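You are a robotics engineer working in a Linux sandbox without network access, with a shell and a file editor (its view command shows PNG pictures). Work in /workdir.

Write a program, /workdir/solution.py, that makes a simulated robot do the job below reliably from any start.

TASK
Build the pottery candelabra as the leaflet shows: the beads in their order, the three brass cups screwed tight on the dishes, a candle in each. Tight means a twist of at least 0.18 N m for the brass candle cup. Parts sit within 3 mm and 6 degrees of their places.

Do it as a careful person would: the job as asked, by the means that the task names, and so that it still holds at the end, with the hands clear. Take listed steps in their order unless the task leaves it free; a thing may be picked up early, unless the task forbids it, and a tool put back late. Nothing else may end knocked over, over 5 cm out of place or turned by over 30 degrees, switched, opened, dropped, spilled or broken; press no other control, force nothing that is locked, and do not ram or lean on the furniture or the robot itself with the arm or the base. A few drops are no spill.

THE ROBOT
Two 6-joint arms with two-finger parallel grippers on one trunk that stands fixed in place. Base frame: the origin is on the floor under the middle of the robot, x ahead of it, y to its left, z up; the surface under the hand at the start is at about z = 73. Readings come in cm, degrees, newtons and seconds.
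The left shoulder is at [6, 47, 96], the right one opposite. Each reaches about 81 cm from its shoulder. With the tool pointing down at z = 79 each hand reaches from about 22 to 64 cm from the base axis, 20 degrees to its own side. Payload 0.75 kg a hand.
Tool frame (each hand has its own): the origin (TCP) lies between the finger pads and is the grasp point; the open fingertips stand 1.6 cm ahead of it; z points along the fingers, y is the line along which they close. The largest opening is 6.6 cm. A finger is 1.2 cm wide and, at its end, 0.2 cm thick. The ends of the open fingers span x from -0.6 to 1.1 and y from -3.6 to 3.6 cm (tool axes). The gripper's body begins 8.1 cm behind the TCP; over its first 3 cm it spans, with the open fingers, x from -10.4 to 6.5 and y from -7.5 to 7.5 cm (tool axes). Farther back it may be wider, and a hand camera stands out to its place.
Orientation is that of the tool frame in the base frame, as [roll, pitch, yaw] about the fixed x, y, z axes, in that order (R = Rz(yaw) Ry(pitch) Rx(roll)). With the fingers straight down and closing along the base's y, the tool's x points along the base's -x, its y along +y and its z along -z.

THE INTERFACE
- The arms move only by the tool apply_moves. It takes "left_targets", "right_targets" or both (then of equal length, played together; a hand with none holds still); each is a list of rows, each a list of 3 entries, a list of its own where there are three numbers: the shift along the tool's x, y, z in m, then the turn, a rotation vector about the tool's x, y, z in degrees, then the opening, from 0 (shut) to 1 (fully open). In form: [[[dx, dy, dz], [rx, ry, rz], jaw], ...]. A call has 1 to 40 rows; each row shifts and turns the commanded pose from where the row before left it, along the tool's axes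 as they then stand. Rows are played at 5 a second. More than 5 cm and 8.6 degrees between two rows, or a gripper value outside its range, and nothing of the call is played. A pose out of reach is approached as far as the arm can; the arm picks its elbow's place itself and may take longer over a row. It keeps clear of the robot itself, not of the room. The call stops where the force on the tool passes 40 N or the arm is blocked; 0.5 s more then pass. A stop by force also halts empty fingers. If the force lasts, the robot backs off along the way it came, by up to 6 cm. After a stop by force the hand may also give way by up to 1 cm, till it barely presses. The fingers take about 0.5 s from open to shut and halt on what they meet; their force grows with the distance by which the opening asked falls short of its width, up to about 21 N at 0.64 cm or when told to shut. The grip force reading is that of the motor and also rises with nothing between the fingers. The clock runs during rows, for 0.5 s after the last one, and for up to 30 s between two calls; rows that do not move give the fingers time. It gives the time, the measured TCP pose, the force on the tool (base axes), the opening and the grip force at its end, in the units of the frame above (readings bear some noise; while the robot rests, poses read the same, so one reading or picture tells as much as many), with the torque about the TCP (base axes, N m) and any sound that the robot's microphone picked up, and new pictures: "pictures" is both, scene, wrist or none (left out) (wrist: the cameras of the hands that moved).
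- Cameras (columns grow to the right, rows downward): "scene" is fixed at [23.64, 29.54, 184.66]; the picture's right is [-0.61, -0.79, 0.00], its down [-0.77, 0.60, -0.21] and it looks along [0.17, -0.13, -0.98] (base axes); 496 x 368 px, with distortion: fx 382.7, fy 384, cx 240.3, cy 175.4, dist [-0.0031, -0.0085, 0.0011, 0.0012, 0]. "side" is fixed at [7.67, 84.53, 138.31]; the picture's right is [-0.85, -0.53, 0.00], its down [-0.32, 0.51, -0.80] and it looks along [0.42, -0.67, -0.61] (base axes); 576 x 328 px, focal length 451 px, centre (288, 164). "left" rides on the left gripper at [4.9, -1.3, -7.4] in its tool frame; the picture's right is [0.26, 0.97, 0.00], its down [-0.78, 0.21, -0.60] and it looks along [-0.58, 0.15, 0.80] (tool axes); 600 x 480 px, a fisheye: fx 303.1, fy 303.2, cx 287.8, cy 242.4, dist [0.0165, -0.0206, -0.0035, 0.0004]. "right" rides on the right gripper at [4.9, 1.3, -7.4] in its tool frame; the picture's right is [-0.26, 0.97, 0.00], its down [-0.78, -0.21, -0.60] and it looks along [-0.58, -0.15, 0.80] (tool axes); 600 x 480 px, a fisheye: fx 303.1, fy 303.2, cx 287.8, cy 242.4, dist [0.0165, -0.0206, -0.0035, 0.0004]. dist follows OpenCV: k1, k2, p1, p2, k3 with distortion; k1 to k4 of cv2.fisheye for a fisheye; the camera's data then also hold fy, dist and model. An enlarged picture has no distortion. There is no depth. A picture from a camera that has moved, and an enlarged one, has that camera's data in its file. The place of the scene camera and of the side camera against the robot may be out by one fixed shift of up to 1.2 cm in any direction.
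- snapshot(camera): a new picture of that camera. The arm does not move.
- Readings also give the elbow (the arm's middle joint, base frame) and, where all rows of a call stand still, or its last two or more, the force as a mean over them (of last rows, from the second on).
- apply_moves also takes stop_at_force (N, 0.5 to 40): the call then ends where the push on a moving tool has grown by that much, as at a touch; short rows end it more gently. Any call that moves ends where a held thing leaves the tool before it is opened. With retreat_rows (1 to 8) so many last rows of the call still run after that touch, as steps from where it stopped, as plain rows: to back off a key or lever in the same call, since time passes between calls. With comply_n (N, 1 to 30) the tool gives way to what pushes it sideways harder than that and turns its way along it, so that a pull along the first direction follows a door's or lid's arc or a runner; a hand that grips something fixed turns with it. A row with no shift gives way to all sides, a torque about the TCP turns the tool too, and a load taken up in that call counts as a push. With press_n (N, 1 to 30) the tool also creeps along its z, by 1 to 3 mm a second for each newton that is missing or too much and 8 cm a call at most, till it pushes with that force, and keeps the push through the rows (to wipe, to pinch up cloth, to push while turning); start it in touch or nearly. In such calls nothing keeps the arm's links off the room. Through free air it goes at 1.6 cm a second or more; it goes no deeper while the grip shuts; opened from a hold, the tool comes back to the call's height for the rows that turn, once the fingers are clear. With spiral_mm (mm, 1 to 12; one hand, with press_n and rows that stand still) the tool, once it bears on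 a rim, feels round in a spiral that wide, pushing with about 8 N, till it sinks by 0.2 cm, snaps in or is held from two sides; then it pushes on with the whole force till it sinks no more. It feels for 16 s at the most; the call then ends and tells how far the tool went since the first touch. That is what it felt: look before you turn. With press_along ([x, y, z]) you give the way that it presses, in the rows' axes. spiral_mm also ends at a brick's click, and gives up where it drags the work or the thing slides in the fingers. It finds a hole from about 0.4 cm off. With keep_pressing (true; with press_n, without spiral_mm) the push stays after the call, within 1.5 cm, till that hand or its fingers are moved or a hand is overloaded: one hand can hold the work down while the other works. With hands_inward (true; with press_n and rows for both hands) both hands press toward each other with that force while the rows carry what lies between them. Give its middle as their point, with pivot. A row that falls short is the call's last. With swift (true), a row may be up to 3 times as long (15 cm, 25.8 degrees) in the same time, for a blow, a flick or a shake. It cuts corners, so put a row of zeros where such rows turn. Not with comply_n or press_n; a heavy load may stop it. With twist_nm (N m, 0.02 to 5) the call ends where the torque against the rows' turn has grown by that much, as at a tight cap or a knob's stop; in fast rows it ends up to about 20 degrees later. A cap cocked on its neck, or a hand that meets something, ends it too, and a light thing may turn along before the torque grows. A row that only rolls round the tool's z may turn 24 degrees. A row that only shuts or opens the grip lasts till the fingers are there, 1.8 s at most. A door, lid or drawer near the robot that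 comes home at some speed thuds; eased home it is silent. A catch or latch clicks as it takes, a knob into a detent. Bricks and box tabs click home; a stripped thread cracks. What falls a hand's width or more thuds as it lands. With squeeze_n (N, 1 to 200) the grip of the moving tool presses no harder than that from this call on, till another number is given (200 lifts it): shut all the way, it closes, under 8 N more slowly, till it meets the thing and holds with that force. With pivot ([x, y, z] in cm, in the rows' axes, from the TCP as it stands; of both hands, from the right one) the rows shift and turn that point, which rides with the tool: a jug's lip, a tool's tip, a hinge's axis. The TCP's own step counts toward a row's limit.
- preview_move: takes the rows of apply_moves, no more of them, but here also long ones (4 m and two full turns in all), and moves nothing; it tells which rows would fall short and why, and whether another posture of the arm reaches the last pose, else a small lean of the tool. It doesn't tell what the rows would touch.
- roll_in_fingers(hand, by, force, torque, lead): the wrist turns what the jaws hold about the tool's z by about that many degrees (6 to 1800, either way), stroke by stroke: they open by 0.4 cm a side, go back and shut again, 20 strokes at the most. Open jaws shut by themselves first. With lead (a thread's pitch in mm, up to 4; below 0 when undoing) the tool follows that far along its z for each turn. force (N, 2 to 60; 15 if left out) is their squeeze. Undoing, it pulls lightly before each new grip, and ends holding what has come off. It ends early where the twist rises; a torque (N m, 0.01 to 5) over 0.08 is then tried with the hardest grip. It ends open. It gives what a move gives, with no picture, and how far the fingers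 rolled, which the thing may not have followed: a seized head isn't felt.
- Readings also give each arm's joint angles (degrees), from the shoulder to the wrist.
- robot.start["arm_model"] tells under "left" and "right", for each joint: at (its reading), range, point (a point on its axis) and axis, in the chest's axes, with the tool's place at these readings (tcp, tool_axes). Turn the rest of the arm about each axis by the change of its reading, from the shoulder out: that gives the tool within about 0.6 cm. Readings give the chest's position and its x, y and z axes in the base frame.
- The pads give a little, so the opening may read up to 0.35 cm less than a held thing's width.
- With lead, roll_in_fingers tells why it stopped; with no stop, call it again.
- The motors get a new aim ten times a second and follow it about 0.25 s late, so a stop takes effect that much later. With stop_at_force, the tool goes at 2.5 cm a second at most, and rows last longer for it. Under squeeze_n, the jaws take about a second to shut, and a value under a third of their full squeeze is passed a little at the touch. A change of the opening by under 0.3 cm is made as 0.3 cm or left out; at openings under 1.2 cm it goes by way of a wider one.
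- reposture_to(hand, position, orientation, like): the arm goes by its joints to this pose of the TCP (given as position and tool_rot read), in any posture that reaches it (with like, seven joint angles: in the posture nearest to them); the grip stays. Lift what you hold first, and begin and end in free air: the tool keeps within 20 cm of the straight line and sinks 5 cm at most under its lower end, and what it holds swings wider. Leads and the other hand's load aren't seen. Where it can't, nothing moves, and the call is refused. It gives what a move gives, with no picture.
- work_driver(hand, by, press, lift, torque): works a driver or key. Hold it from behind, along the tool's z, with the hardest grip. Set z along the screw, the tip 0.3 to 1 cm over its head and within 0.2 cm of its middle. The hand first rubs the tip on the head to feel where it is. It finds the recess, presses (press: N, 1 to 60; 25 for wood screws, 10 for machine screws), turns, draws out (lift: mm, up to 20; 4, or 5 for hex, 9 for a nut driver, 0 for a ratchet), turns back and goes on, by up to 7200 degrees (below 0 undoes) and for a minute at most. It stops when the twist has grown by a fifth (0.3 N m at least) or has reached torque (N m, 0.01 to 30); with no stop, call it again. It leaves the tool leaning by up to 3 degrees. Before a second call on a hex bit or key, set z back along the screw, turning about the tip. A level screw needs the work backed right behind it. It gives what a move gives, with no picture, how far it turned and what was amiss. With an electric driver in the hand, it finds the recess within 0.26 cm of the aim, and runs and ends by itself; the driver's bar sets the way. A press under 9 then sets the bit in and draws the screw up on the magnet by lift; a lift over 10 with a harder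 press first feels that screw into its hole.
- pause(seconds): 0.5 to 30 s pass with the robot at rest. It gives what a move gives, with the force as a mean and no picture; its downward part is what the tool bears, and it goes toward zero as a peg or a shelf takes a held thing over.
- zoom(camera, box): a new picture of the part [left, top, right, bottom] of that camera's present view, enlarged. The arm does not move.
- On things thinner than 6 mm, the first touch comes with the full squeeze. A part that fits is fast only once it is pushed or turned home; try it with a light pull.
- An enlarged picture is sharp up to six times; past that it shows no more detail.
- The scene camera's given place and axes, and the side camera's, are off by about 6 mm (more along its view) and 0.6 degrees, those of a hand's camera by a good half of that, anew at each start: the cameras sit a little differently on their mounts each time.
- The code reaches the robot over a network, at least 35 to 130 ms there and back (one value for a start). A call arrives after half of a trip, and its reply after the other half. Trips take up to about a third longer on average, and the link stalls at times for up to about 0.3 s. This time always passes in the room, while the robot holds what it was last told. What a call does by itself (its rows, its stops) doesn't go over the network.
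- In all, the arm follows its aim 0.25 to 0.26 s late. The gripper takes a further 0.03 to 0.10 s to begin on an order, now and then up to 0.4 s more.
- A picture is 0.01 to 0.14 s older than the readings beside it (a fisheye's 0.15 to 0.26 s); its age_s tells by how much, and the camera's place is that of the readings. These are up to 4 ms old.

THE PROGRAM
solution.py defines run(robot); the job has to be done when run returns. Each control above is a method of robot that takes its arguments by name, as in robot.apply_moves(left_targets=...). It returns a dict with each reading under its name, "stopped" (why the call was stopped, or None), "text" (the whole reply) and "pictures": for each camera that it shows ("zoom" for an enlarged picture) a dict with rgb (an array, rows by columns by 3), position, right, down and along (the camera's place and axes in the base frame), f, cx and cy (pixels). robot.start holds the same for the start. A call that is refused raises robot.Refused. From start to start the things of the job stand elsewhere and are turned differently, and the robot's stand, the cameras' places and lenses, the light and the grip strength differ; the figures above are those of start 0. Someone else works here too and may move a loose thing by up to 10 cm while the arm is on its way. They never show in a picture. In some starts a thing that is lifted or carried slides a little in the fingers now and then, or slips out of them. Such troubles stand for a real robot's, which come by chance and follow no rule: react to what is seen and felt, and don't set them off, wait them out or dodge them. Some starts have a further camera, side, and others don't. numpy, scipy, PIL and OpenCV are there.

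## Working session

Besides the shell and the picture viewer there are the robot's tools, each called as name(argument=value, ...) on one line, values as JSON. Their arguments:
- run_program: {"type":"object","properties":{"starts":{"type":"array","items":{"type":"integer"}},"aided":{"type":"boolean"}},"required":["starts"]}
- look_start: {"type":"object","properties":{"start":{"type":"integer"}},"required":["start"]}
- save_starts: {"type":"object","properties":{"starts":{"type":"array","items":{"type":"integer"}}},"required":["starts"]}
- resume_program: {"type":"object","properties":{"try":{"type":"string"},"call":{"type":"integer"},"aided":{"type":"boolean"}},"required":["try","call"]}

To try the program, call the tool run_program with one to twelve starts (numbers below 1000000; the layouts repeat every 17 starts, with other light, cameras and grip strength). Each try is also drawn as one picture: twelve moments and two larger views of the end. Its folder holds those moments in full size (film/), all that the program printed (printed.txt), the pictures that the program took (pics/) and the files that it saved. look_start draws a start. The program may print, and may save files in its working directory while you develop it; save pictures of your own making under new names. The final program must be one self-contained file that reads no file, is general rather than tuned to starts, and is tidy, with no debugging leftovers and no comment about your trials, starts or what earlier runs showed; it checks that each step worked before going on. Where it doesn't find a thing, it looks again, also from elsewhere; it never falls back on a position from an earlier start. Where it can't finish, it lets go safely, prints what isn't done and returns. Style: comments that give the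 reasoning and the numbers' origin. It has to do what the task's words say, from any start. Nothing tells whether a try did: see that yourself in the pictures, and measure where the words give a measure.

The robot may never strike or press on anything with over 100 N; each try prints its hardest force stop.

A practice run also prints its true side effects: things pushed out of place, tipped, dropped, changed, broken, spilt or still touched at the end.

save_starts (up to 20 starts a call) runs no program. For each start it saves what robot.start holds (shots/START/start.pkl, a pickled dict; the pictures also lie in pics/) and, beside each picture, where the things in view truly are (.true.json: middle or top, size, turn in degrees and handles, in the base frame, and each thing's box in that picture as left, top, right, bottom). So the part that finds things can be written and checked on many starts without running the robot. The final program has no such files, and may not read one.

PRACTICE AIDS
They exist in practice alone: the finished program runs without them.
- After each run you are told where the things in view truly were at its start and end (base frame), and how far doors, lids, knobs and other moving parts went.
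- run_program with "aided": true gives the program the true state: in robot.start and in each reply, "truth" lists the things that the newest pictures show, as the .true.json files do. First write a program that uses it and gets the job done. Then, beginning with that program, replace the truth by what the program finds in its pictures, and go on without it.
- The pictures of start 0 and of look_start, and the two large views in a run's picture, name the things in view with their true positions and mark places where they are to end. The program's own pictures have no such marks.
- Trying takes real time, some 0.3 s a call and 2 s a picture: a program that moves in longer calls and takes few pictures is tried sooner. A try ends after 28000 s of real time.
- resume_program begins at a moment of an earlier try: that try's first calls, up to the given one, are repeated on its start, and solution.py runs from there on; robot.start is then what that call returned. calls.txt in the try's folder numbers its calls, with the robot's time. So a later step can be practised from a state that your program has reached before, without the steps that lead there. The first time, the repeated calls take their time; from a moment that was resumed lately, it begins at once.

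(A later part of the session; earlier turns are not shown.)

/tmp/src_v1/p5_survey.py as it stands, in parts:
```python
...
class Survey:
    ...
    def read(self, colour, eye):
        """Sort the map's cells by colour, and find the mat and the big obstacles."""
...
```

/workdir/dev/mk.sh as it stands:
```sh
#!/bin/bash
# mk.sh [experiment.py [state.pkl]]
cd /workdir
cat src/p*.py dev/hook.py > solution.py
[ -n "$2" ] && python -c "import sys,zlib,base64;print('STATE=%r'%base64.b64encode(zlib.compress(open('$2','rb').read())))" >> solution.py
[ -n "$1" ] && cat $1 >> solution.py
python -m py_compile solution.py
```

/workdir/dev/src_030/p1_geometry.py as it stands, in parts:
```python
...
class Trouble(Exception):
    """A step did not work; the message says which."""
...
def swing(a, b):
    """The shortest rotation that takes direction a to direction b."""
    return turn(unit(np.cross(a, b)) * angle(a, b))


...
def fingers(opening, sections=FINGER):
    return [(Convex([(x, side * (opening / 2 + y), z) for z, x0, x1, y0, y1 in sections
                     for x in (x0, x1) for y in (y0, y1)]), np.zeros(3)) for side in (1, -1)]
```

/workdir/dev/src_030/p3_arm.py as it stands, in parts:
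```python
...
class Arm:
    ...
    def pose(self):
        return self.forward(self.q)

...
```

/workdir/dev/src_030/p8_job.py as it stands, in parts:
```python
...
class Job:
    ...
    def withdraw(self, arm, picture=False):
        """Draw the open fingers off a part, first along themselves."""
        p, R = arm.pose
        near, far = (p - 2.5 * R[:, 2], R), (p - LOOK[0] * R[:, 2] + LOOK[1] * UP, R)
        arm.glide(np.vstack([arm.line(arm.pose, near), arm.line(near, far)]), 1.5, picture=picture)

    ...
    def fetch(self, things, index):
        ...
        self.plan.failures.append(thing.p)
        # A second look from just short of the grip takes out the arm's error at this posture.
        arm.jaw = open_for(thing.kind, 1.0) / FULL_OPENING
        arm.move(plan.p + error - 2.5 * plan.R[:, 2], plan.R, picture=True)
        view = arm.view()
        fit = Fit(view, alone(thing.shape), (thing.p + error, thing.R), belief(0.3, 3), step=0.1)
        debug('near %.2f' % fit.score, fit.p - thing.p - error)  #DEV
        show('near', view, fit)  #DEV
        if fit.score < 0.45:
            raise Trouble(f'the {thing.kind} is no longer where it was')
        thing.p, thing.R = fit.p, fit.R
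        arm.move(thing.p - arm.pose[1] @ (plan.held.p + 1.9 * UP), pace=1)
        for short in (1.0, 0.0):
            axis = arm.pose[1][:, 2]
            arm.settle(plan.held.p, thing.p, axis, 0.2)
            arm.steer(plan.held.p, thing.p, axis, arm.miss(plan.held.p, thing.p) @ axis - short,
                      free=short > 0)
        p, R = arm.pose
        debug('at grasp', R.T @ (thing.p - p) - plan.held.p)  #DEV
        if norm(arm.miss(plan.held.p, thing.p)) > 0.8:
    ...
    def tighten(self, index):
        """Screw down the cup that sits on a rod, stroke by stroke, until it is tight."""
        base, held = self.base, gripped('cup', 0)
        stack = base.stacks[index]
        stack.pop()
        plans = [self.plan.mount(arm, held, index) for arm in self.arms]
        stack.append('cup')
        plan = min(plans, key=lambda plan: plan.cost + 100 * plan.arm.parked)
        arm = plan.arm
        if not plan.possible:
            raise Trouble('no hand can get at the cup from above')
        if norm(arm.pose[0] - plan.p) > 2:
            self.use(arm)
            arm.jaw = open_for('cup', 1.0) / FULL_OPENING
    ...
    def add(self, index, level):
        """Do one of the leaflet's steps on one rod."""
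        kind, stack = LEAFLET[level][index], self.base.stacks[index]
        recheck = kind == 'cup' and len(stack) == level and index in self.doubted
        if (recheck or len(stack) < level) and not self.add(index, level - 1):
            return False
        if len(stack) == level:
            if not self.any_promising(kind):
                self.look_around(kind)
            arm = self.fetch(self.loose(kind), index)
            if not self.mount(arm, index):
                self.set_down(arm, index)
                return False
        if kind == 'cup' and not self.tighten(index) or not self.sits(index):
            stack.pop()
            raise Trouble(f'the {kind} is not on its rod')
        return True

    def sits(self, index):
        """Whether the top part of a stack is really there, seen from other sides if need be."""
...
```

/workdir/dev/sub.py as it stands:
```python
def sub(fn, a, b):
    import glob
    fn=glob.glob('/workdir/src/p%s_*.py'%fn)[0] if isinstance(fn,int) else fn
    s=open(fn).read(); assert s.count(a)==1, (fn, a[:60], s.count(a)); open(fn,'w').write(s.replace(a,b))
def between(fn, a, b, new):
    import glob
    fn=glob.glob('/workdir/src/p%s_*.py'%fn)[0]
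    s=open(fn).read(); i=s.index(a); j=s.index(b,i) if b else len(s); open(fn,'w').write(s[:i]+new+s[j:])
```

View /workdir/v/m.png

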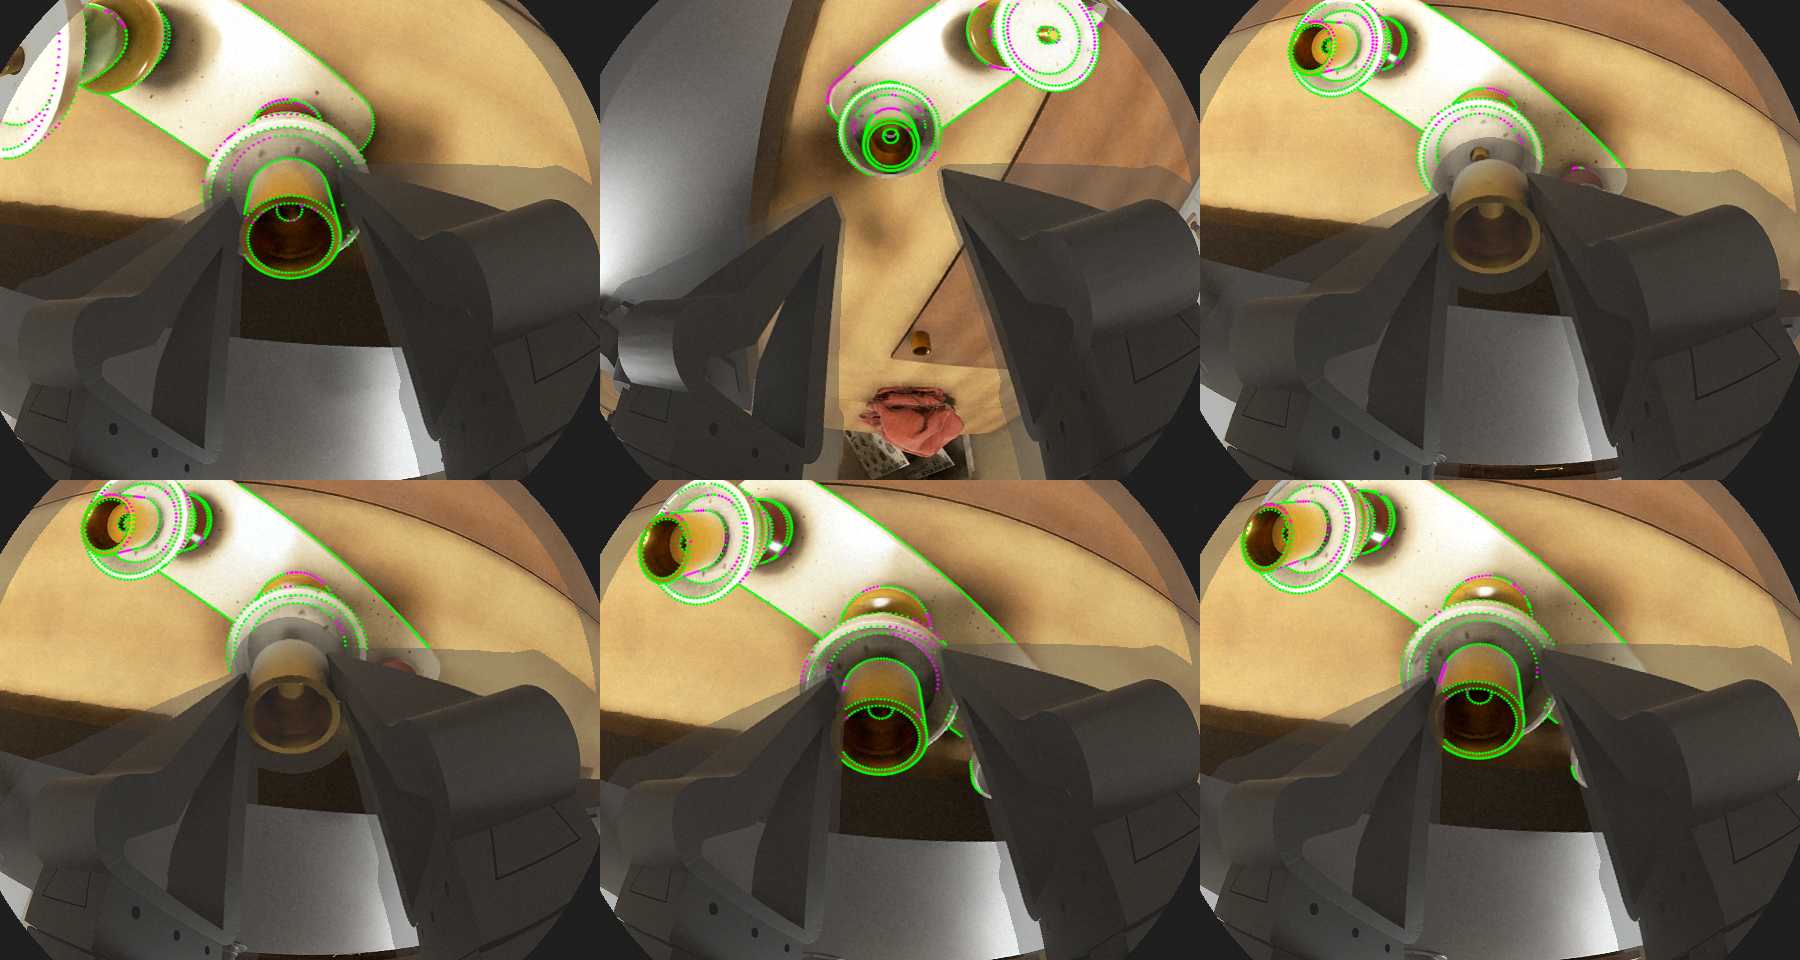

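```bash
cd /workdir; python - <<'E'
exec(open('/workdir/dev/sub.py').read())
sub(8,'''        """Screw down the cup that sits on a rod, stroke by stroke, until it is tight."""
''','''        """Screw down the cup that sits on a rod, stroke by stroke, until it is tight.

        Returns False if the cup does not show between the fingers.
        """
''')
sub(8,"""            if fit.score < 0.45:
                return False
            R = swing(arm.pose[1][:, 2], -axis)""","""            if fit.score < 0.45:
                self.withdraw(arm, picture=True)
                return False
            R = swing(arm.pose[1][:, 2], -axis)""")
sub(8,"""        if kind == 'cup' and not self.tighten(index) or not self.sits(index):
            stack.pop()
            raise Trouble(f'the {kind} is not on its rod')
        return True
""","""        done = kind != 'cup' or self.tighten(index)
        if not self.sits(index):
            stack.pop()
            raise Trouble(f'the {kind} is not on its rod')
        return done
""")
E
cat dev/exp_common.py; cat dev/e10.py | head -40; bash dev/mk.sh
```

```text
NAMES={'diamond':'diamond','ball':'ball','barrel':'barrel','disc':'disc','dish':'drip','candle':'beeswax'}
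def lean_for(arm,p,lo=0,spare=.8):
    for l in range(lo,60):
        if LONGEST-norm(p-HAND*leaning(arm.bearing(p),l)[:,2]-arm.shoulder)>spare: return l
def park(arm):
    p=np.array([11,-arm.sign*20,103.]); arm.jump(arm.inverse(p,leaning(arm.bearing(p),0)))
def travel(arm,p,R,high=94,**k):
    p0,R0=arm.pose; way=[]
    if p0[2]<high: way+=arm.line(np.r_[p0[:2],high],R0,3)
    way+=[arm.inverse(np.r_[p[:2],max(p[2],high)],R)]
    if p[2]<high: way+=arm.line(p,R,3,start=(np.r_[p[:2],high],R))
    return arm.follow(way,**k)
def calibrate(arm,base):
    pics=[]; c=base.p+3*UP
    for lean,roll in ((0,0),(5,70),(30,20),(5,-70),(20,-20)):
        while True:
            R=leaning(arm.bearing(c),lean)@about(2,roll); p=c-R@(np.array([4.9,0,-7.4])+25*np.array([-np.sin(.22),0,np.cos(.22)]))
            if arm.spare(p,R)>.3 or lean>60: break
            lean+=2
        if lean>60: continue
        r=arm.follow([arm.inverse(p,R)],picture=True,rest=3); P=r['pictures'][arm.side]
        if not pics: arm.find_camera([P,arm.robot.start['pictures'][arm.side]])
        pics.append(P); base.sight(arm,arm.view(P))
def setup(robot,sides=('left','right')):
    arms=[Arm(robot,h) for h in ('left','right')]
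    for a in arms: park(a)
    S=Survey(robot); p,R=S.find_base(); things=S.find_things(BARE_BASE,p,R)
    b=robot.snapshot(camera='scene')['truth'][0]
    if R[:,0]@about(2,b['yaw'])[:,0]<0: R=R@about(2,180)
    base=Base(arms,p,R)
    for a in arms:
        if a.side in sides: calibrate(a,base); park(a)
    for t in things: t.p[:2]+=(base.p-p)[:2]
    return arms,base,things
def pick(arm,kind,p,lean,grip=(.3,0,1.0),up=0,bearing=None):
    sh=SHAPES[kind]; R=leaning(bearing_for(arm,p,lean) if bearing is None else bearing,lean); grip=np.array(grip)
    jaw=min(1,(2*sh.radius+2.4)/6.6)
    r=travel(arm,p+up*UP-R@grip-R[:,2]*6+UP,R,jaw=jaw,picture=True,rest=3); v=arm.view(r['pictures'][arm.side])
    f=best(Fit(v,alone(sh),(q,np.eye(3)),belief([1.5,1.5,.3],2),(8,5,3,2,1.5,1.5),(p,np.eye(3)),.1) for q in search(v,alone(sh),p,np.eye(3),70,3))
    debug('part',kind,'%.2f'%f.score,f.p-p,turn_vector(f.R)); show('part',v,f)
    goal=f.p+up*UP-R@grip
    arm.follow(arm.line(goal-R[:,2]*3,R)); arm.follow(arm.line(goal,R,1,start=(goal-R[:,2]*3,R)),learn=0)
    tp,tR=arm.pose; held=(tR.T@(f.p-tp),tR.T@f.R); debug('at grasp',tp-goal)
    r=arm.follow([],jaw=0,rest=3); debug('gap',arm.opening,r[arm.side+'_grasp_force'],arm.pose[0]-tp)
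    r=arm.follow(arm.line(arm.pose[0]+5*UP),picture=True)
    return inhand(arm,kind,held,arm.view(r['pictures'][arm.side]))
def inhand(arm,kind,held,v):
    tp,tR=arm.pose; st=(tp+tR@(held[0]*[1,0,1]),tR@held[1])
    f=Fit(v,alone(SHAPES[kind]),st,belief([.3,.05,.3],[2,5,2],tR),(10,8,5,3,2,1.5,1.5),step=.1); new=(tR.T@(f.p-tp),tR.T@f.R)
    debug('inhand','%.2f'%f.score,new[0],new[0]-held[0],turn_vector(swing(held[1][:,2],new[1][:,2])),'gap',arm.opening); show('hand',v,f)
    return new
def tool_for(held,p,axis,bearing,lean):
    R=leaning(bearing,lean); R=swing(R@held[1][:,2],axis)@R
    return p-R@held[0],R
def align(arm,base,i,kind,held,lean,top=None,bearing=None):
    sh=SHAPES[kind]; top=ROD_LENGTH[i] if top is None else top
    at=lambda B,z:B[0]+B[1]@[ROD_X[i],0,z+sh.half]
    B=(base.p,base.R); b=bearing_for(arm,at(B,0),lean) if bearing is None else bearing
    p,R=tool_for(held,at(B,top+3),B[1][:,2],b,lean)
    r=travel(arm,p-R[:,0]*0-R[:,2]*2,R,high=max(94,p[2]),picture=True,rest=3)
    for z in (1.2,.35):
        v=arm.view(r['pictures'][arm.side]); held=inhand(arm,kind,held,v); tp,tR=arm.pose; v.cover(alone(sh),tp+tR@held[0],tR@held[1])
        B=base.sight(arm,v) or B
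        p,R=tool_for(held,at(B,top+z),B[1][:,2],b,lean)
        r=arm.follow(arm.line(p,R,1),picture=z>1,rest=2)
    arm.settle(p,R,held[0]-held[1][:,2]*sh.half)
    def where():
        tp,tR=arm.pose; return B[1].T@(tp+tR@(held[0]-held[1][:,2]*sh.half)-B[0])-[ROD_X[i],0,top]
    return held,(lambda z:tool_for(held,at(B,top+z),B[1][:,2],b,lean)),where
def thread(arm,base,i,kind,held,lean,drop=.25):
    sh=SHAPES[kind]; end=base.seat(i,kind)-sh.half+drop-ROD_LENGTH[i]
    for attempt in range(3):
        held,pose_at,where=align(arm,base,i,kind,held,lean)
        debug('above',where())
        r=arm.follow(arm.line(*pose_at(-.65),.35),learn=0); w=where(); debug('entered',w,r[arm.side+'_wrist_force'])
        base.loosen([.3,.3,.03,.2,.2,1.5])
        if w[2]<-.35: break
        arm.follow(arm.line(*pose_at(2),1),learn=0)
    if end<-.65: r=arm.follow(arm.line(*pose_at(end),1),learn=0); debug('down',where(),end,r[arm.side+'_wrist_force'])
    arm.follow([],jaw=min(1,(2*sh.radius+1.2)/6.6),rest=2); base.stacks[i].append(kind)
    p,R=arm.pose; r=arm.follow(arm.line(p-R[:,2]*4+UP*2)+arm.line(np.r_[(p-R[:,2]*7)[:2],93],R,start=(p-R[:,2]*4+UP*2,R)),picture=True,rest=3); base.sight(arm,arm.view(r['pictures'][arm.side]))
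def bearing_for(arm,p,lean):
    for d in sorted(range(-120,121,10),key=abs):
        b=arm.bearing(p)+d
        if min(arm.spare(p+z*UP,leaning(b,lean)) for z in (0,6,12))>1: return b
    return arm.bearing(p)
def run(robot):
    robot=Log(robot); arms,base,things=setup(robot,('left',)); arm=arms[0]
    p=base.p+base.R@[0,0,4]; R=leaning(arm.bearing(p),35); g=np.array([.3,0,.5])
    r=travel(arm,p-R@g-R[:,2]*7,R,jaw=.5,picture=True,rest=3); B=base.sight(arm,arm.view(r['pictures']['left'])); p=B[0]+B[1]@[0,0,4]
    arm.follow(arm.line(p-R@g,R,1),learn=0); arm.follow([],jaw=0,rest=4); debug('gap',arm.opening,arm.reply['left_wrist_force'])
    checkpoint((arms,base,things))
    p0,R0=arm.pose; r=arm.follow(arm.line(p0+3*UP,R0,.5),learn=0,rest=3,picture=True); debug('lifted',arm.pose[0]-p0,r['left_wrist_force'],r['left_moment'],r['stopped'])
    debug(robot.snapshot(camera='scene')['truth'][0])
    p1=p0+[-17,3,3]; R1=about(2,-35)@R0
    r=arm.follow(arm.line(p1,R1,1),learn=0,rest=3); debug('moved',arm.pose[0]-p1,r['left_wrist_force'],r['left_moment'],r['stopped'])
    debug(robot.snapshot(camera='scene')['truth'][0])
    r=arm.follow(arm.line(p1-3.9*UP,R1,.5),learn=0,rest=3); debug('down',arm.pose[0]-p1,r['left_wrist_force'],r['left_moment'],r['stopped'])
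    arm.follow([],jaw=.5,rest=3); p,R=arm.pose; arm.follow(arm.line(p-R[:,2]*8)); travel(arm,p-R[:,2]*8+15*UP,R); park(arm)
```

run_program(starts=[4098])

```text
start 4098: the program ran to its end; ended at 1125 s after 585 calls; force stops 0; side effects: none; picture: runs/032_start4098/film.png
truly, at the start (base frame, cm): candelabra base middle [49.8, 1.6, 80.3], turned -96.0 degrees; diamond bead middle [45.4, 21.0, 75.1], turned -81.0 degrees; ball bead middle [44.2, -19.1, 75.5], turned 93.0 degrees; disc bead middle [52.5, 31.8, 74.6], turned 33.0 degrees; drip dish middle [28.0, -18.5, 73.6], turned 168.0 degrees; beeswax candle middle [62.5, 3.6, 77.3], turned -63.0 degrees; ball bead middle [43.2, 51.3, 74.6], turned -49.0 degrees; disc bead middle [67.7, -13.6, 74.6], turned -148.0 degrees; barrel bead middle [45.9, 27.3, 76.4], turned -177.0 degrees; drip dish middle [53.3, -29.3, 74.5], turned -137.0 degrees; beeswax candle middle [59.9, -3.3, 77.3], turned 151.0 degrees; diamond bead middle [57.3, -41.0, 74.6], turned -62.0 degrees; ball bead middle [63.3, 8.5, 75.5], turned -10.0 degrees; disc bead middle [61.6, -30.7, 74.6], turned 81.0 degrees; drip dish middle [70.8, 26.8, 74.5], turned -100.0 degrees; beeswax candle middle [68.7, 34.4, 77.3], turned -96.0 degrees
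truly, at the end (base frame, cm): candelabra base middle [31.6, 2.9, 79.4], turned -100.0 degrees; diamond bead middle [33.3, 12.8, 76.2], turned -39.0 degrees; ball bead middle [29.8, -6.9, 79.0], turned 115.0 degrees; disc bead middle [29.8, -6.9, 81.3], turned -44.0 degrees; drip dish middle [29.8, -7.1, 82.6], turned -146.0 degrees; beeswax candle middle [29.9, -7.0, 87.1], turned -80.0 degrees; ball bead middle [33.3, 12.8, 79.0], turned -137.0 degrees; disc bead middle [31.6, 3.0, 78.9], turned -33.0 degrees; barrel bead middle [31.5, 2.9, 82.1], turned 156.0 degrees; drip dish middle [33.3, 12.8, 82.6], turned -83.0 degrees; beeswax candle middle [33.3, 12.8, 87.1], turned 176.0 degrees; diamond bead middle [29.8, -6.9, 76.2], turned -102.0 degrees; ball bead middle [31.5, 2.9, 76.6], turned -127.0 degrees; disc bead middle [33.3, 12.8, 81.3], turned 110.0 degrees; drip dish middle [31.7, 2.9, 85.2], turned -63.0 degrees; beeswax candle middle [31.6, 2.8, 89.7], turned -144.0 degrees
Trouble while trying to put a dish on rod 1: the dish does not stay put in the fingers.
The cup on rod 1 has taken a twist of 0.26 N m.
The cup on rod 3 has taken a twist of 0.25 N m.
The cup on rod 2 has taken a twist of 0.25 N m.
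The candelabra is built.
```

```bash
cd /workdir; R=runs/032_start4098; grep -n "TROUBLE" $R/debug.txt; grep -v "  follow" $R/debug.txt | awk '/put a dish on rod 1/{f=1} f{print; n++} n>60{exit}' | cut -c1-200; grep jolt $R/debug.txt; ls $R | grep state | paste -s; sed -n '120,200p' runs/030_start4098/calls.txt | paste - - - -
```

```text
524:[248 487s] TROUBLE the dish does not stay put in the fingers
[237 452s] ===== put a dish on rod 1
[237 452s] grasp left dish [70.26 26.14 74.44] cost -0.7 lean 52 [ 26.72  61.75  62.82 -72.21  31.2   95.74]
[238 458s] locate dish 0.65 len 49 [70.54 27.16 74.45] [0.29 1.01 0.01] axis [ 0.   -0.01  1.  ] [2.32 2.32 2.31 2.3  2.18 1.69]
[238 458s] grasp left dish [70.54 27.16 74.45] cost 0.7 lean 50 [ 27.64  66.19  51.99 -60.41  43.13  89.93]
[239 463s] near 0.56 [-0.02  0.09  0.  ]
[240 464s] settle 0.05
[241 464s] settle 0.07
[242 465s] at grasp [-0.05 -0.06 -0.01]
[243 467s] gap 5.66 27.9
[244 469s] in hand dish 0.52 [0.43 0.01 0.99] [-0.01  0.01 -0.26] turn [-0.2   2.48  0.26] gap 5.66
[244 469s] mount cost 1.6 lean 52 [  34.34   47.98   74.62   39.17   94.12 -137.93]
[245 478s] in hand dish 0.51 [0.54 0.03 0.8 ] [ 0.11  0.03 -0.19] turn [-1.6  -2.87  2.05] gap 5.66
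[245 478s] sight left score 0.75 len 162 doubt 0.21 [-0.17 -0.19  0.2   0.03  0.07  0.35]
[245 478s] mount cost 1.7 lean 49 [  35.98   47.43   73.83   36.09   94.04 -135.08]
[246 480s] in hand dish 0.61 [ 0.54 -0.01  0.97] [ 0.   -0.01  0.17] turn [ 1.86  1.27 -2.25] gap 5.66
[246 480s] sight left score 0.75 len 161 doubt 0.18 [-0.09 -0.08  0.11 -0.02  0.13  0.12]
[246 480s] mount cost 1.6 lean 50 [  34.94   46.67   75.82   38.43   92.54 -137.73]
[247 484s] in hand dish 0.53 [0.56 0.03 0.76] [ 0.02  0.03 -0.21] turn [-1.85 -1.05  2.23] gap 5.66
[247 484s] sight left score 0.74 len 159 doubt 0.17 [-0.09 -0.01  0.01  0.07  0.07 -0.02]
[247 484s] mount cost 1.7 lean 49 [  36.03   47.5    73.79   36.23   94.16 -135.08]
[248 487s] in hand dish 0.59 [ 0.55 -0.01  0.97] [-0.02 -0.01  0.2 ] turn [ 1.83  1.06 -2.21] gap 5.66
[248 487s] sight left score 0.72 len 161 doubt 0.17 [-0.05 -0.06  0.07 -0.03  0.03 -0.  ]
[248 487s] TROUBLE the dish does not stay put in the fingers
[249 489s] set down left dish [42.   27.   74.55] [-0. -0.  1.] cost 3.1
[250 492s] in hand dish 0.65 [ 0.53 -0.02  0.96] [-0.02 -0.02 -0.01] turn [-0.13 -0.31  0.15] gap 5.66
[265 504s] base in map 0.63 81
[265 504s] survey [28.72  4.68 74.83] ['dish 28 -19 0.92', 'dish 42 26 0.90', 'candle 68 34 0.81', 'cup 31 -42 0.80', 'dish 53 -29 0.79', 'cup 33 -35 0.79', 'candle 62 3 0.77', 'candle 59 -4 0.77', 'c
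[265 504s] grasp right dish [ 52.83 -29.47  74.44] cost 2.5 lean 25 [ 16.49  36.08 103.4   30.22  19.99 -50.7 ]
[266 515s] sight right score 0.76 len 186 doubt 1.52 [ 0.14 -0.03 -0.02  0.08  0.15 -0.16]
[266 515s] grasp right dish [ 52.83 -29.47  74.44] cost 1.7 lean 25 [ 24.55  36.08 103.4  -30.22  19.99  50.7 ]
[267 521s] locate dish 0.67 len 54 [ 52.99 -29.54  74.06] [ 0.15 -0.07 -0.38] axis [0. 0. 1.] [2.59 2.58 2.35 1.99 1.96 1.93]
[267 521s] grasp right dish [ 52.99 -29.54  74.56] cost 2.4 lean 25 [ 24.52  36.11 102.94 -30.01  20.64  50.4 ]
[268 525s] near 0.77 [-0.04  0.04  0.11]
[269 526s] settle 0.10
[270 527s] settle 0.02
[271 528s] at grasp [-0.06  0.01 -0.09]
[272 530s] gap 5.62 27.8
[273 532s] in hand dish 0.78 [0.43 0.01 1.19] [ 0.08  0.01 -0.05] turn [-0.02  0.09  0.01] gap 5.62
[273 532s] mount cost 0.7 lean 26 [67.07 53.49 50.91 -6.82 50.31 14.83]
[274 537s] in hand dish 0.66 [0.42 0.   1.2 ] [-0.    0.    0.02] turn [ 0.04 -0.07 -0.02] gap 5.62
[274 537s] sight right score 0.81 len 51 doubt 0.22 [ 0.06  0.08  0.09 -0.04 -0.17  0.17]
[275 540s] in hand dish 0.65 [0.42 0.   1.2 ] [ 0.  0. -0.] turn [ 0. -0. -0.] gap 5.62
[275 540s] sight right score 0.87 len 49 doubt 0.17 [ 0.05  0.    0.08 -0.15 -0.06  0.12]
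[276 542s]     thread [ 0.02 -0.08  0.78] 0 [0.5, 0.5, 1.5]
[277 543s]     thread [-0.03 -0.1   0.57] 0 [0.0, -1.4, 0.2]
[278 544s]     thread [ 0.01 -0.09  0.21] 0 [-0.9, -2.5, 0.2]
[279 544s]     thread [ 0.01  0.09 -0.05] 0 [1.6, 1.2, 0.2]
[280 545s]     thread [-0.01  0.16 -0.05] 1 [-0.3, 0.2, 0.8]
[281 546s]     thread [ 0.    0.16 -0.12] 2 [-1.2, -4.9, 3.0]
[282 547s]     thread [-0.02 -0.09 -0.71] 2 [1.7, 2.3, 1.5]
[282 547s] entered True
[283 548s] down [ 0.02  0.01 -1.12] -1.35 [-0.2, 0.5, 1.2]
[286 553s] sight right score 0.89 len 40 doubt 0.35 [ 0.09  0.   -0.01 -0.05 -0.01  0.14]
[286 553s] top dish 0.70 len 53 [-0.01  0.02  0.05] tilt 0.3
[286 553s] checkpoint
[286 553s] ===== put a dish on rod 3
[286 553s] grasp right dish [ 27.82 -19.03  73.51] cost 1.9 lean 15 [ 47.27  23.92 129.39  31.17  16.56 -63.94]
[287 558s] locate dish 0.87 len 54 [ 27.68 -18.63  73.34] [-0.14  0.4  -0.17] axis [-0.   -0.01  1.  ] [3.39 3.38 3.21 3.19 2.63 2.48]
[287 558s] grasp right dish [ 27.68 -18.63  73.67] cost 1.8 lean 15 [ 47.78  23.75 129.29  32.05  16.44 -64.84]
[288 562s] near 0.82 [-0.05  0.02  0.11]
[289 563s] settle 0.02
[332 629s] jolt 0.62 0.62 [ 0.01 -0.   -0.01] [-0.06 -0.03 -0.04]
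[404 776s] jolt 0.65 0.65 [ 0.01 -0.03  0.03] [-0.02 -0.03 -0.42]
[405 781s] jolt 0.65 0.66 [ 0.02 -0.06  0.03] [-0.14 -0.04 -0.5 ]
[548 1049s] jolt 0.63 0.67 [ 0.   -0.09 -0.08] [-0.52  0.45 -0.55]
[569 1088s] jolt 0.64 0.64 [-0.01  0.02  0.02] [ 0.08 -0.06  0.13]
[570 1093s] jolt 0.62 0.62 [-0.01 -0.   -0.01] [ 0.02 -0.07  0.11]
[581 1109s] jolt 0.63 0.63 [ 0.01 -0.01 -0.01] [-0.07 -0.04 -0.  ]
state_0056.pkl	state_0084.pkl	state_0108.pkl	state_0129.pkl	state_0153.pkl	state_0174.pkl	state_0194.pkl	state_0217.pkl	state_0237.pkl	state_0286.pkl	state_0307.pkl	state_0332.pkl	state_0392.pkl	state_0449.pkl	state_0515.pkl	state_0537.pkl	state_0561.pkl	state_0581.pkl
120 250.8 s apply_moves	121 253.4 s apply_moves	122 258.6 s apply_moves	123 259.4 s reposture_to
124 264.1 s apply_moves	125 270.9 s apply_moves	126 271.8 s apply_moves	127 272.6 s apply_moves
128 273.5 s apply_moves	129 274.9 s apply_moves	130 277.0 s apply_moves	131 281.5 s apply_moves
132 283.4 s apply_moves	133 284.4 s apply_moves	134 285.3 s apply_moves	135 286.1 s apply_moves
136 287.0 s apply_moves	137 287.9 s apply_moves	138 288.7 s apply_moves	139 289.6 s apply_moves
140 290.5 s apply_moves	141 292.5 s apply_moves	142 293.4 s apply_moves	143 294.8 s apply_moves
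144 297.5 s apply_moves	145 302.8 s apply_moves	146 313.5 s apply_moves	147 314.4 s reposture_to
148 314.5 s zoom	149 314.6 s zoom	150 314.8 s zoom	151 314.9 s zoom
152 315.1 s zoom	153 315.2 s zoom	154 315.4 s zoom	155 315.5 s zoom
156 315.7 s zoom	157 326.6 s apply_moves	158 331.2 s apply_moves	159 339.3 s apply_moves
160 340.2 s reposture_to	161 340.4 s zoom	162 340.5 s zoom	163 340.6 s zoom
164 340.8 s zoom	165 341.0 s zoom	166 341.2 s zoom	167 341.3 s zoom
168 341.5 s zoom	169 341.7 s zoom	170 354.7 s apply_moves	171 360.0 s apply_moves
172 369.9 s apply_moves	173 370.8 s reposture_to	174 370.9 s zoom	175 371.1 s zoom
176 371.3 s zoom	177 371.4 s zoom	178 371.5 s zoom	179 371.7 s zoom
180 371.9 s zoom	181 372.1 s zoom	182 372.2 s zoom	183 386.3 s apply_moves
184 391.7 s apply_moves	185 401.8 s apply_moves	186 402.7 s reposture_to	187 402.9 s zoom
188 403.0 s zoom	189 403.1 s zoom	190 403.3 s zoom	191 403.5 s zoom
192 403.6 s zoom	193 403.8 s zoom	194 404.0 s zoom	195 404.1 s zoom
196 417.8 s apply_moves	197 422.5 s apply_moves	198 432.3 s apply_moves	199 433.2 s reposture_to
200 433.3 s zoom			
```

```bash
cd /workdir; cat dev/x4.py | head -30; echo ------; cat dev/x1.py | head -30; sed -n 56,232p src/p5_survey.py
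```

```text
_fb = Survey.find_base; BLIND=[True]
def _find(s):
    if len(s.tiles) > 1 and BLIND[0]:
        BLIND[0] = False; debug('(overhead base search blinded)', _fb(s)); return None
    r = _fb(s); debug('found', r and r[0]); return r
Survey.find_base = _find
def run(robot):
    robot = Log(robot); job = Job(robot)
    job.insist('base', job.place_base)
    job.insist('first', job.add, 0, 0)
    BLIND[0] = True; job.unsure = True
    job.insist('second', job.add, 2, 0)
    job.finish()
------
def run(robot):
    robot = Log(robot)
    job = restore(STATE, robot)
    for a in job.arms: a.note(robot.start)
    base = job.base; index = 0
    held = gripped('cup', 0)
    st = base.stacks[index]; st.pop(); plans = [job.plan.mount(a, held, index) for a in job.arms]; st.append('cup')
    plan = cheapest(plans); arm = plan.arm
    job.use(arm); arm.jaw = open_for('cup', 0.6) / FULL_OPENING
    p = base.p + base.R @ [ROD_X[index], 0, base.seat(index, 'cup', -1) + 5]
    job.bring(arm, p, job.wound_back(arm, p, plan.R), picture=False)
    def M(r): return -arm.forward(arm.read)[1][:, 2] @ r[arm.side + '_moment']
    def place(x, z):
        arm.roll(-STROKE - arm.sign * arm.q[5], 24)
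        arm.follow([], picture=True, free=False); base.loosen([.2,.2,.02,.1,.1,2])
        fit, high, axis = job.look_at_top(arm, index)
        R = swing(arm.pose[1][:, 2], -axis) @ arm.pose[1]
        pt = np.array([x, 0, z])
        arm.move(fit.p - R @ pt, R, pace=0.8); arm.settle(pt, fit.p, axis, 0.07)
        debug('placed', arm.pose[1].T @ (fit.p - arm.pose[0]))
    first = True
    for x, z in ((0.3, 1.1), (0.05, 1.1), (0.3, 0.45), (0.05, 0.45), (0.3, 2.0), (0.05, 0.45), (0.3, 1.1)):
        place(x, z)
        job.close_on(arm, 2.72, 'cup')
        p0 = arm.pose[0]
        T = [arm.roll(2.5, 5) for _ in range(14)]
        debug('x z', x, z, np.array(T), 'mean %.3f' % np.mean(T[3:]), arm.pose[1].T @ (arm.pose[0] - p0))
        arm.release(open_for('cup', 0.45))
        if first:
            for lim in (0.18, 0.21, 0.24, 0.27):

def overhead_tiles(robot):
    """The scene camera's view as nine enlarged tiles that overlap a little."""
    height, width = robot.start['pictures']['scene']['rgb'].shape[:2]
    tiles = []
    for column, row in np.ndindex(3, 3):
        box = (np.array([column, row] * 2) * 0.32 + [0, 0, 0.36, 0.36]) * ([width, height] * 2)
        picture = robot.zoom(camera='scene', box=[round(side) for side in box])['pictures']['zoom']
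        tiles.append(View(picture, np.array(picture['position']),
                          np.array([picture[k] for k in ('right', 'down', 'along')])))
    return tiles


class Survey:
    """A map of the table from views that were taken at one place, sorted by colour.

    `regions` are the maps of the mat, the cloth and the leaflet, where they are known already.
    """

    def __init__(self, tiles, regions=None):
        self.tiles, self.eye = tiles, tiles[0].eye
        cells = np.moveaxis(np.indices(MAP_SIZE), 0, -1)
        plane = np.dstack([MAP_CORNER - cells / MAP_SCALE, np.full(MAP_SIZE, MAP_HEIGHT)])
        colour, total = np.zeros(MAP_SIZE + (3,), np.float32), np.zeros(MAP_SIZE, np.float32)
        steep = angle(self.eye - plane, UP) < 60           # a flatter view smears the parts
        for tile in tiles:
            pixels = tile.project(plane).astype(np.float32)
            inside = np.minimum(pixels, np.array(tile.mask.shape[::-1]) - 1 - pixels).min(-1)
            weight = np.clip(inside, 0, 40) * tile.shows(pixels) * steep
            colour += cv2.remap(tile.smooth, pixels, None, cv2.INTER_LINEAR) * weight[..., None]
            total += weight
        colour /= np.maximum(total, 1e-6)[..., None]
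        self.colour = colour  #DEV
        tint = tints(colour)
        sample = tint[MIDDLE][total[MIDDLE] > 0][::9]
        if regions:
            on_mat = regions[0][MIDDLE][total[MIDDLE] > 0][::9] > 0
        else:
            on_mat = sample[:, 2] < np.percentile(sample[:, 2], [25, 80]).mean()
        if on_mat.all() or not on_mat.any():
            raise Trouble('the mat and the table do not both show')
        for _ in range(1 if regions else 5):
            grounds = np.array([np.median(sample[part], axis=0) for part in (on_mat, ~on_mat)])
            on_mat = norm((sample[:, None] - grounds) * [1, 1, 0.25]).argmin(1) == 0
        tint -= grounds.mean(0)
        odds = {name: np.exp(-0.5 * (((tint - mean) / spread) ** 2).sum(-1)) / np.prod(spread)
                for name, (mean, spread) in COLOURS.items()}
        total = sum(odds.values()) + 0.02
        self.share = {name: (odd / total).astype(np.float32) for name, odd in odds.items()}
        self.ground = self.share['mat'] + self.share['table']
        self.regions = regions or self.find_regions(tint[..., 2] < -0.05)
        self.mat, self.cloth, self.leaflet = self.regions

    def find_regions(self, dark):
        def large(share, width):
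            """Where a colour fills patches at least this wide."""
            patch = (mean_over(share, oblong(1.5, 1.5)) > 0.5).astype(np.uint8)
            patch = cv2.morphologyEx(patch, cv2.MORPH_CLOSE, oblong(1.5, 1.5))
            return cv2.morphologyEx(patch, cv2.MORPH_OPEN, oblong(width, width))
        cloth = large(self.share['cloth'] + self.share['diamond'], 5.5)
        far = np.arange(MAP_SIZE[0])[:, None] < cell([68, 0])[0]       # beyond the work
        leaflet = large((1 - self.ground) * far, 9)
        leaflet &= mean_over(self.share['dish'], oblong(12, 12)) > 0.15
        # The mat is the dark patch in the middle; parts on it may have bitten off corners.
        dark = (cv2.blur(self.share['mat'] * dark, (3, 3)) > 0.5).astype(np.uint8)
        _, patches = cv2.connectedComponents(cv2.morphologyEx(dark, cv2.MORPH_OPEN, oblong(2, 2)))
        middle = patches[MIDDLE]
        cells = np.argwhere(patches == np.bincount(middle[middle > 0], minlength=2).argmax())
        mat = np.zeros(MAP_SIZE, np.uint8)
        if len(cells):
            corners = cv2.boxPoints(cv2.minAreaRect(cells[:, ::-1].astype(np.float32)))
            cv2.fillPoly(mat, [np.round(corners).astype(np.int32)], 1)
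        return mat, cloth, leaflet

    def place(self, row_column, height):
        """The point at this height that shows at a cell of the map."""
        seen = np.r_[MAP_CORNER - np.array(row_column) / MAP_SCALE, MAP_HEIGHT]
        return self.eye + (seen - self.eye) * (height - self.eye[2]) / (MAP_HEIGHT - self.eye[2])

    def shown_at(self, points):
        """The cells of the map at which points show."""
        rays = points - self.eye
        return cell(self.eye + rays * (MAP_HEIGHT - self.eye[2]) / rays[..., 2:])

    def floor(self, row_column):
        row, column = np.clip(np.round(row_column).astype(int), 0, np.array(MAP_SIZE) - 1)
        return MAT if self.mat[row, column] else TABLE

    def find_base(self):
        """How well the plate shows, and its pose but for which end is which."""
        pale = cv2.resize(self.share['dish'] * (1 - self.leaflet), None, fx=0.5, fy=0.5,
                          interpolation=cv2.INTER_AREA)
        found = []
        for yaw in range(0, 180, 3):
            inner, outer = oblong(14.2, 4.4, yaw), oblong(16.2, 6.4, yaw)   # at half scale
            match = mean_over(pale, inner) - mean_over(pale, outer, inner)
            found.append((match.max(), yaw, np.unravel_index(match.argmax(), match.shape)))
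        score, yaw, where = max(found)
        where, along = 2 * np.array(where) + 0.5, about(2, yaw)[:, 0]
        debug('base in map %.2f' % score, yaw)  #DEV
        floors = [self.floor(where + MAP_SCALE * x * along[:2]) for x in (-12, 0, 12)]
        height = (np.mean(floors) + floors[1]) / 2 + PLATE_THICKNESS
        return score, self.place(where, height), about(2, yaw)

    def patch(self, model, p, R):
        """The cells of the map that a model covers."""
        covered = np.zeros(MAP_SIZE, np.uint8)
        for shape, offset in model:
            cells = self.shown_at((shape.cloud + offset) @ R.T + p)[:, ::-1]
            hull = cv2.convexHull(np.round(8 * cells).astype(np.int32))
            cv2.fillPoly(covered, [hull], 1, shift=3)
        return covered

    def hints(self, free):
        """Patches of a part's colour and size with bare ground round them: (kind, cells)."""
        for kind, shape in SHAPES.items():
            share = self.share[kind] + (kind == 'diamond') * self.share['cloth']
            core, reach = 1.7 * shape.radius, 2 * max(shape.radius, shape.half) + 0.6
            ring = oblong(reach + 2, reach + 2), oblong(reach, reach)
            match = ((mean_over(share * free, oblong(core, core)) - mean_over(share, *ring))
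                     * np.clip(2 * mean_over(self.ground, *ring), 0, 1))
            cells = np.argwhere((share + self.share['other']) * free > 0.3)
            while match.max() > 0.2:
                where = np.unravel_index(match.argmax(), MAP_SIZE)
                centre = int(where[1]), int(where[0])
                cv2.circle(match, centre, int(0.6 * reach * MAP_SCALE), 0, -1)
                for _ in range(3):
                    blob = cells[norm(cells - where) < 0.5 * reach * MAP_SCALE]
                    where = blob.mean(0) if len(blob) else where
                if len(blob) > 20:
                    yield kind, blob

    def try_as(self, kind, blob, lying):
        """The thing that a patch shows if it is of this kind, scored by outline and colour."""
        shape, where = SHAPES[kind], blob.mean(0)
        p = self.place(where, self.floor(where) + (shape.radius if lying else shape.half))
        tile = min(self.tiles, key=lambda t: np.abs(t.project(p) / t.mask.shape[::-1] - 0.5).max())
        if lying:
            along = np.r_[np.linalg.eigh(np.cov(blob.T))[1][:, 1], 0]
            starts = [(p, frame(along @ about(2, yaw))) for yaw in (-35, 0, 35, 145, 180, 215)]
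        else:
            starts = [(q, np.eye(3)) for q in search(tile, alone(shape), p, np.eye(3), 14)]
        fit = best(Fit(tile, alone(shape), start, belief([0.7, 0.7, 0.2], [4, 4, 15]),
                       (5, 3, 2, 1.5, 1.5)) for start in starts)
        patch = self.patch(alone(shape), fit.p, fit.R)
        inside, border = patch > 0, cv2.dilate(patch, oblong(1.4, 1.4)) > patch
        if not inside.any():
            return Thing(kind, p, np.eye(3), 0), inside
        contrast = self.ground[border].mean() - self.ground[inside].mean()
        score = 0.35 * fit.score + 0.4 * contrast + 0.25 * self.share[kind][inside].mean()
        return Thing(kind, fit.p, fit.R if lying else np.eye(3), score), inside

    def count_as_ground(self, model, p, R):
        """Make the pale plate part of the ground, so that a coloured part shows on it."""
        plate = cv2.dilate(self.patch(model, p, R), oblong(1.4, 1.4))
        for name in ('dish', 'candle', 'other'):
            self.ground += self.share[name] * plate
            self.share[name] *= 1 - plate

    def find_things(self, model, p, R):
        """All that may be loose parts, beside the candelabra that stands at this pose."""
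        taken = cv2.dilate(self.patch(model, p, R), oblong(1.4, 1.4)) | self.leaflet | self.cloth
        taken[int(cell([16, 0])[0]):] = 1                  # the robot's own place
        # Glare and shade make the yellowish parts look alike, so each is tried as all of them.
        alike, guesses = ('disc', 'dish', 'cup', 'candle'), []
        for hint, blob in self.hints(1 - taken):
            for kind in alike if hint in alike else (hint,):
                guesses += [self.try_as(kind, blob, lying)
                            for lying in range(1 + (kind in ('barrel', 'cup', 'candle')))]
        things = []
        for thing, inside in sorted(guesses, key=lambda guess: -guess[0].score):
            if thing.score > 0.4 and taken[inside].mean() < 0.35:
                things.append(thing)
                taken |= inside
        return things
```

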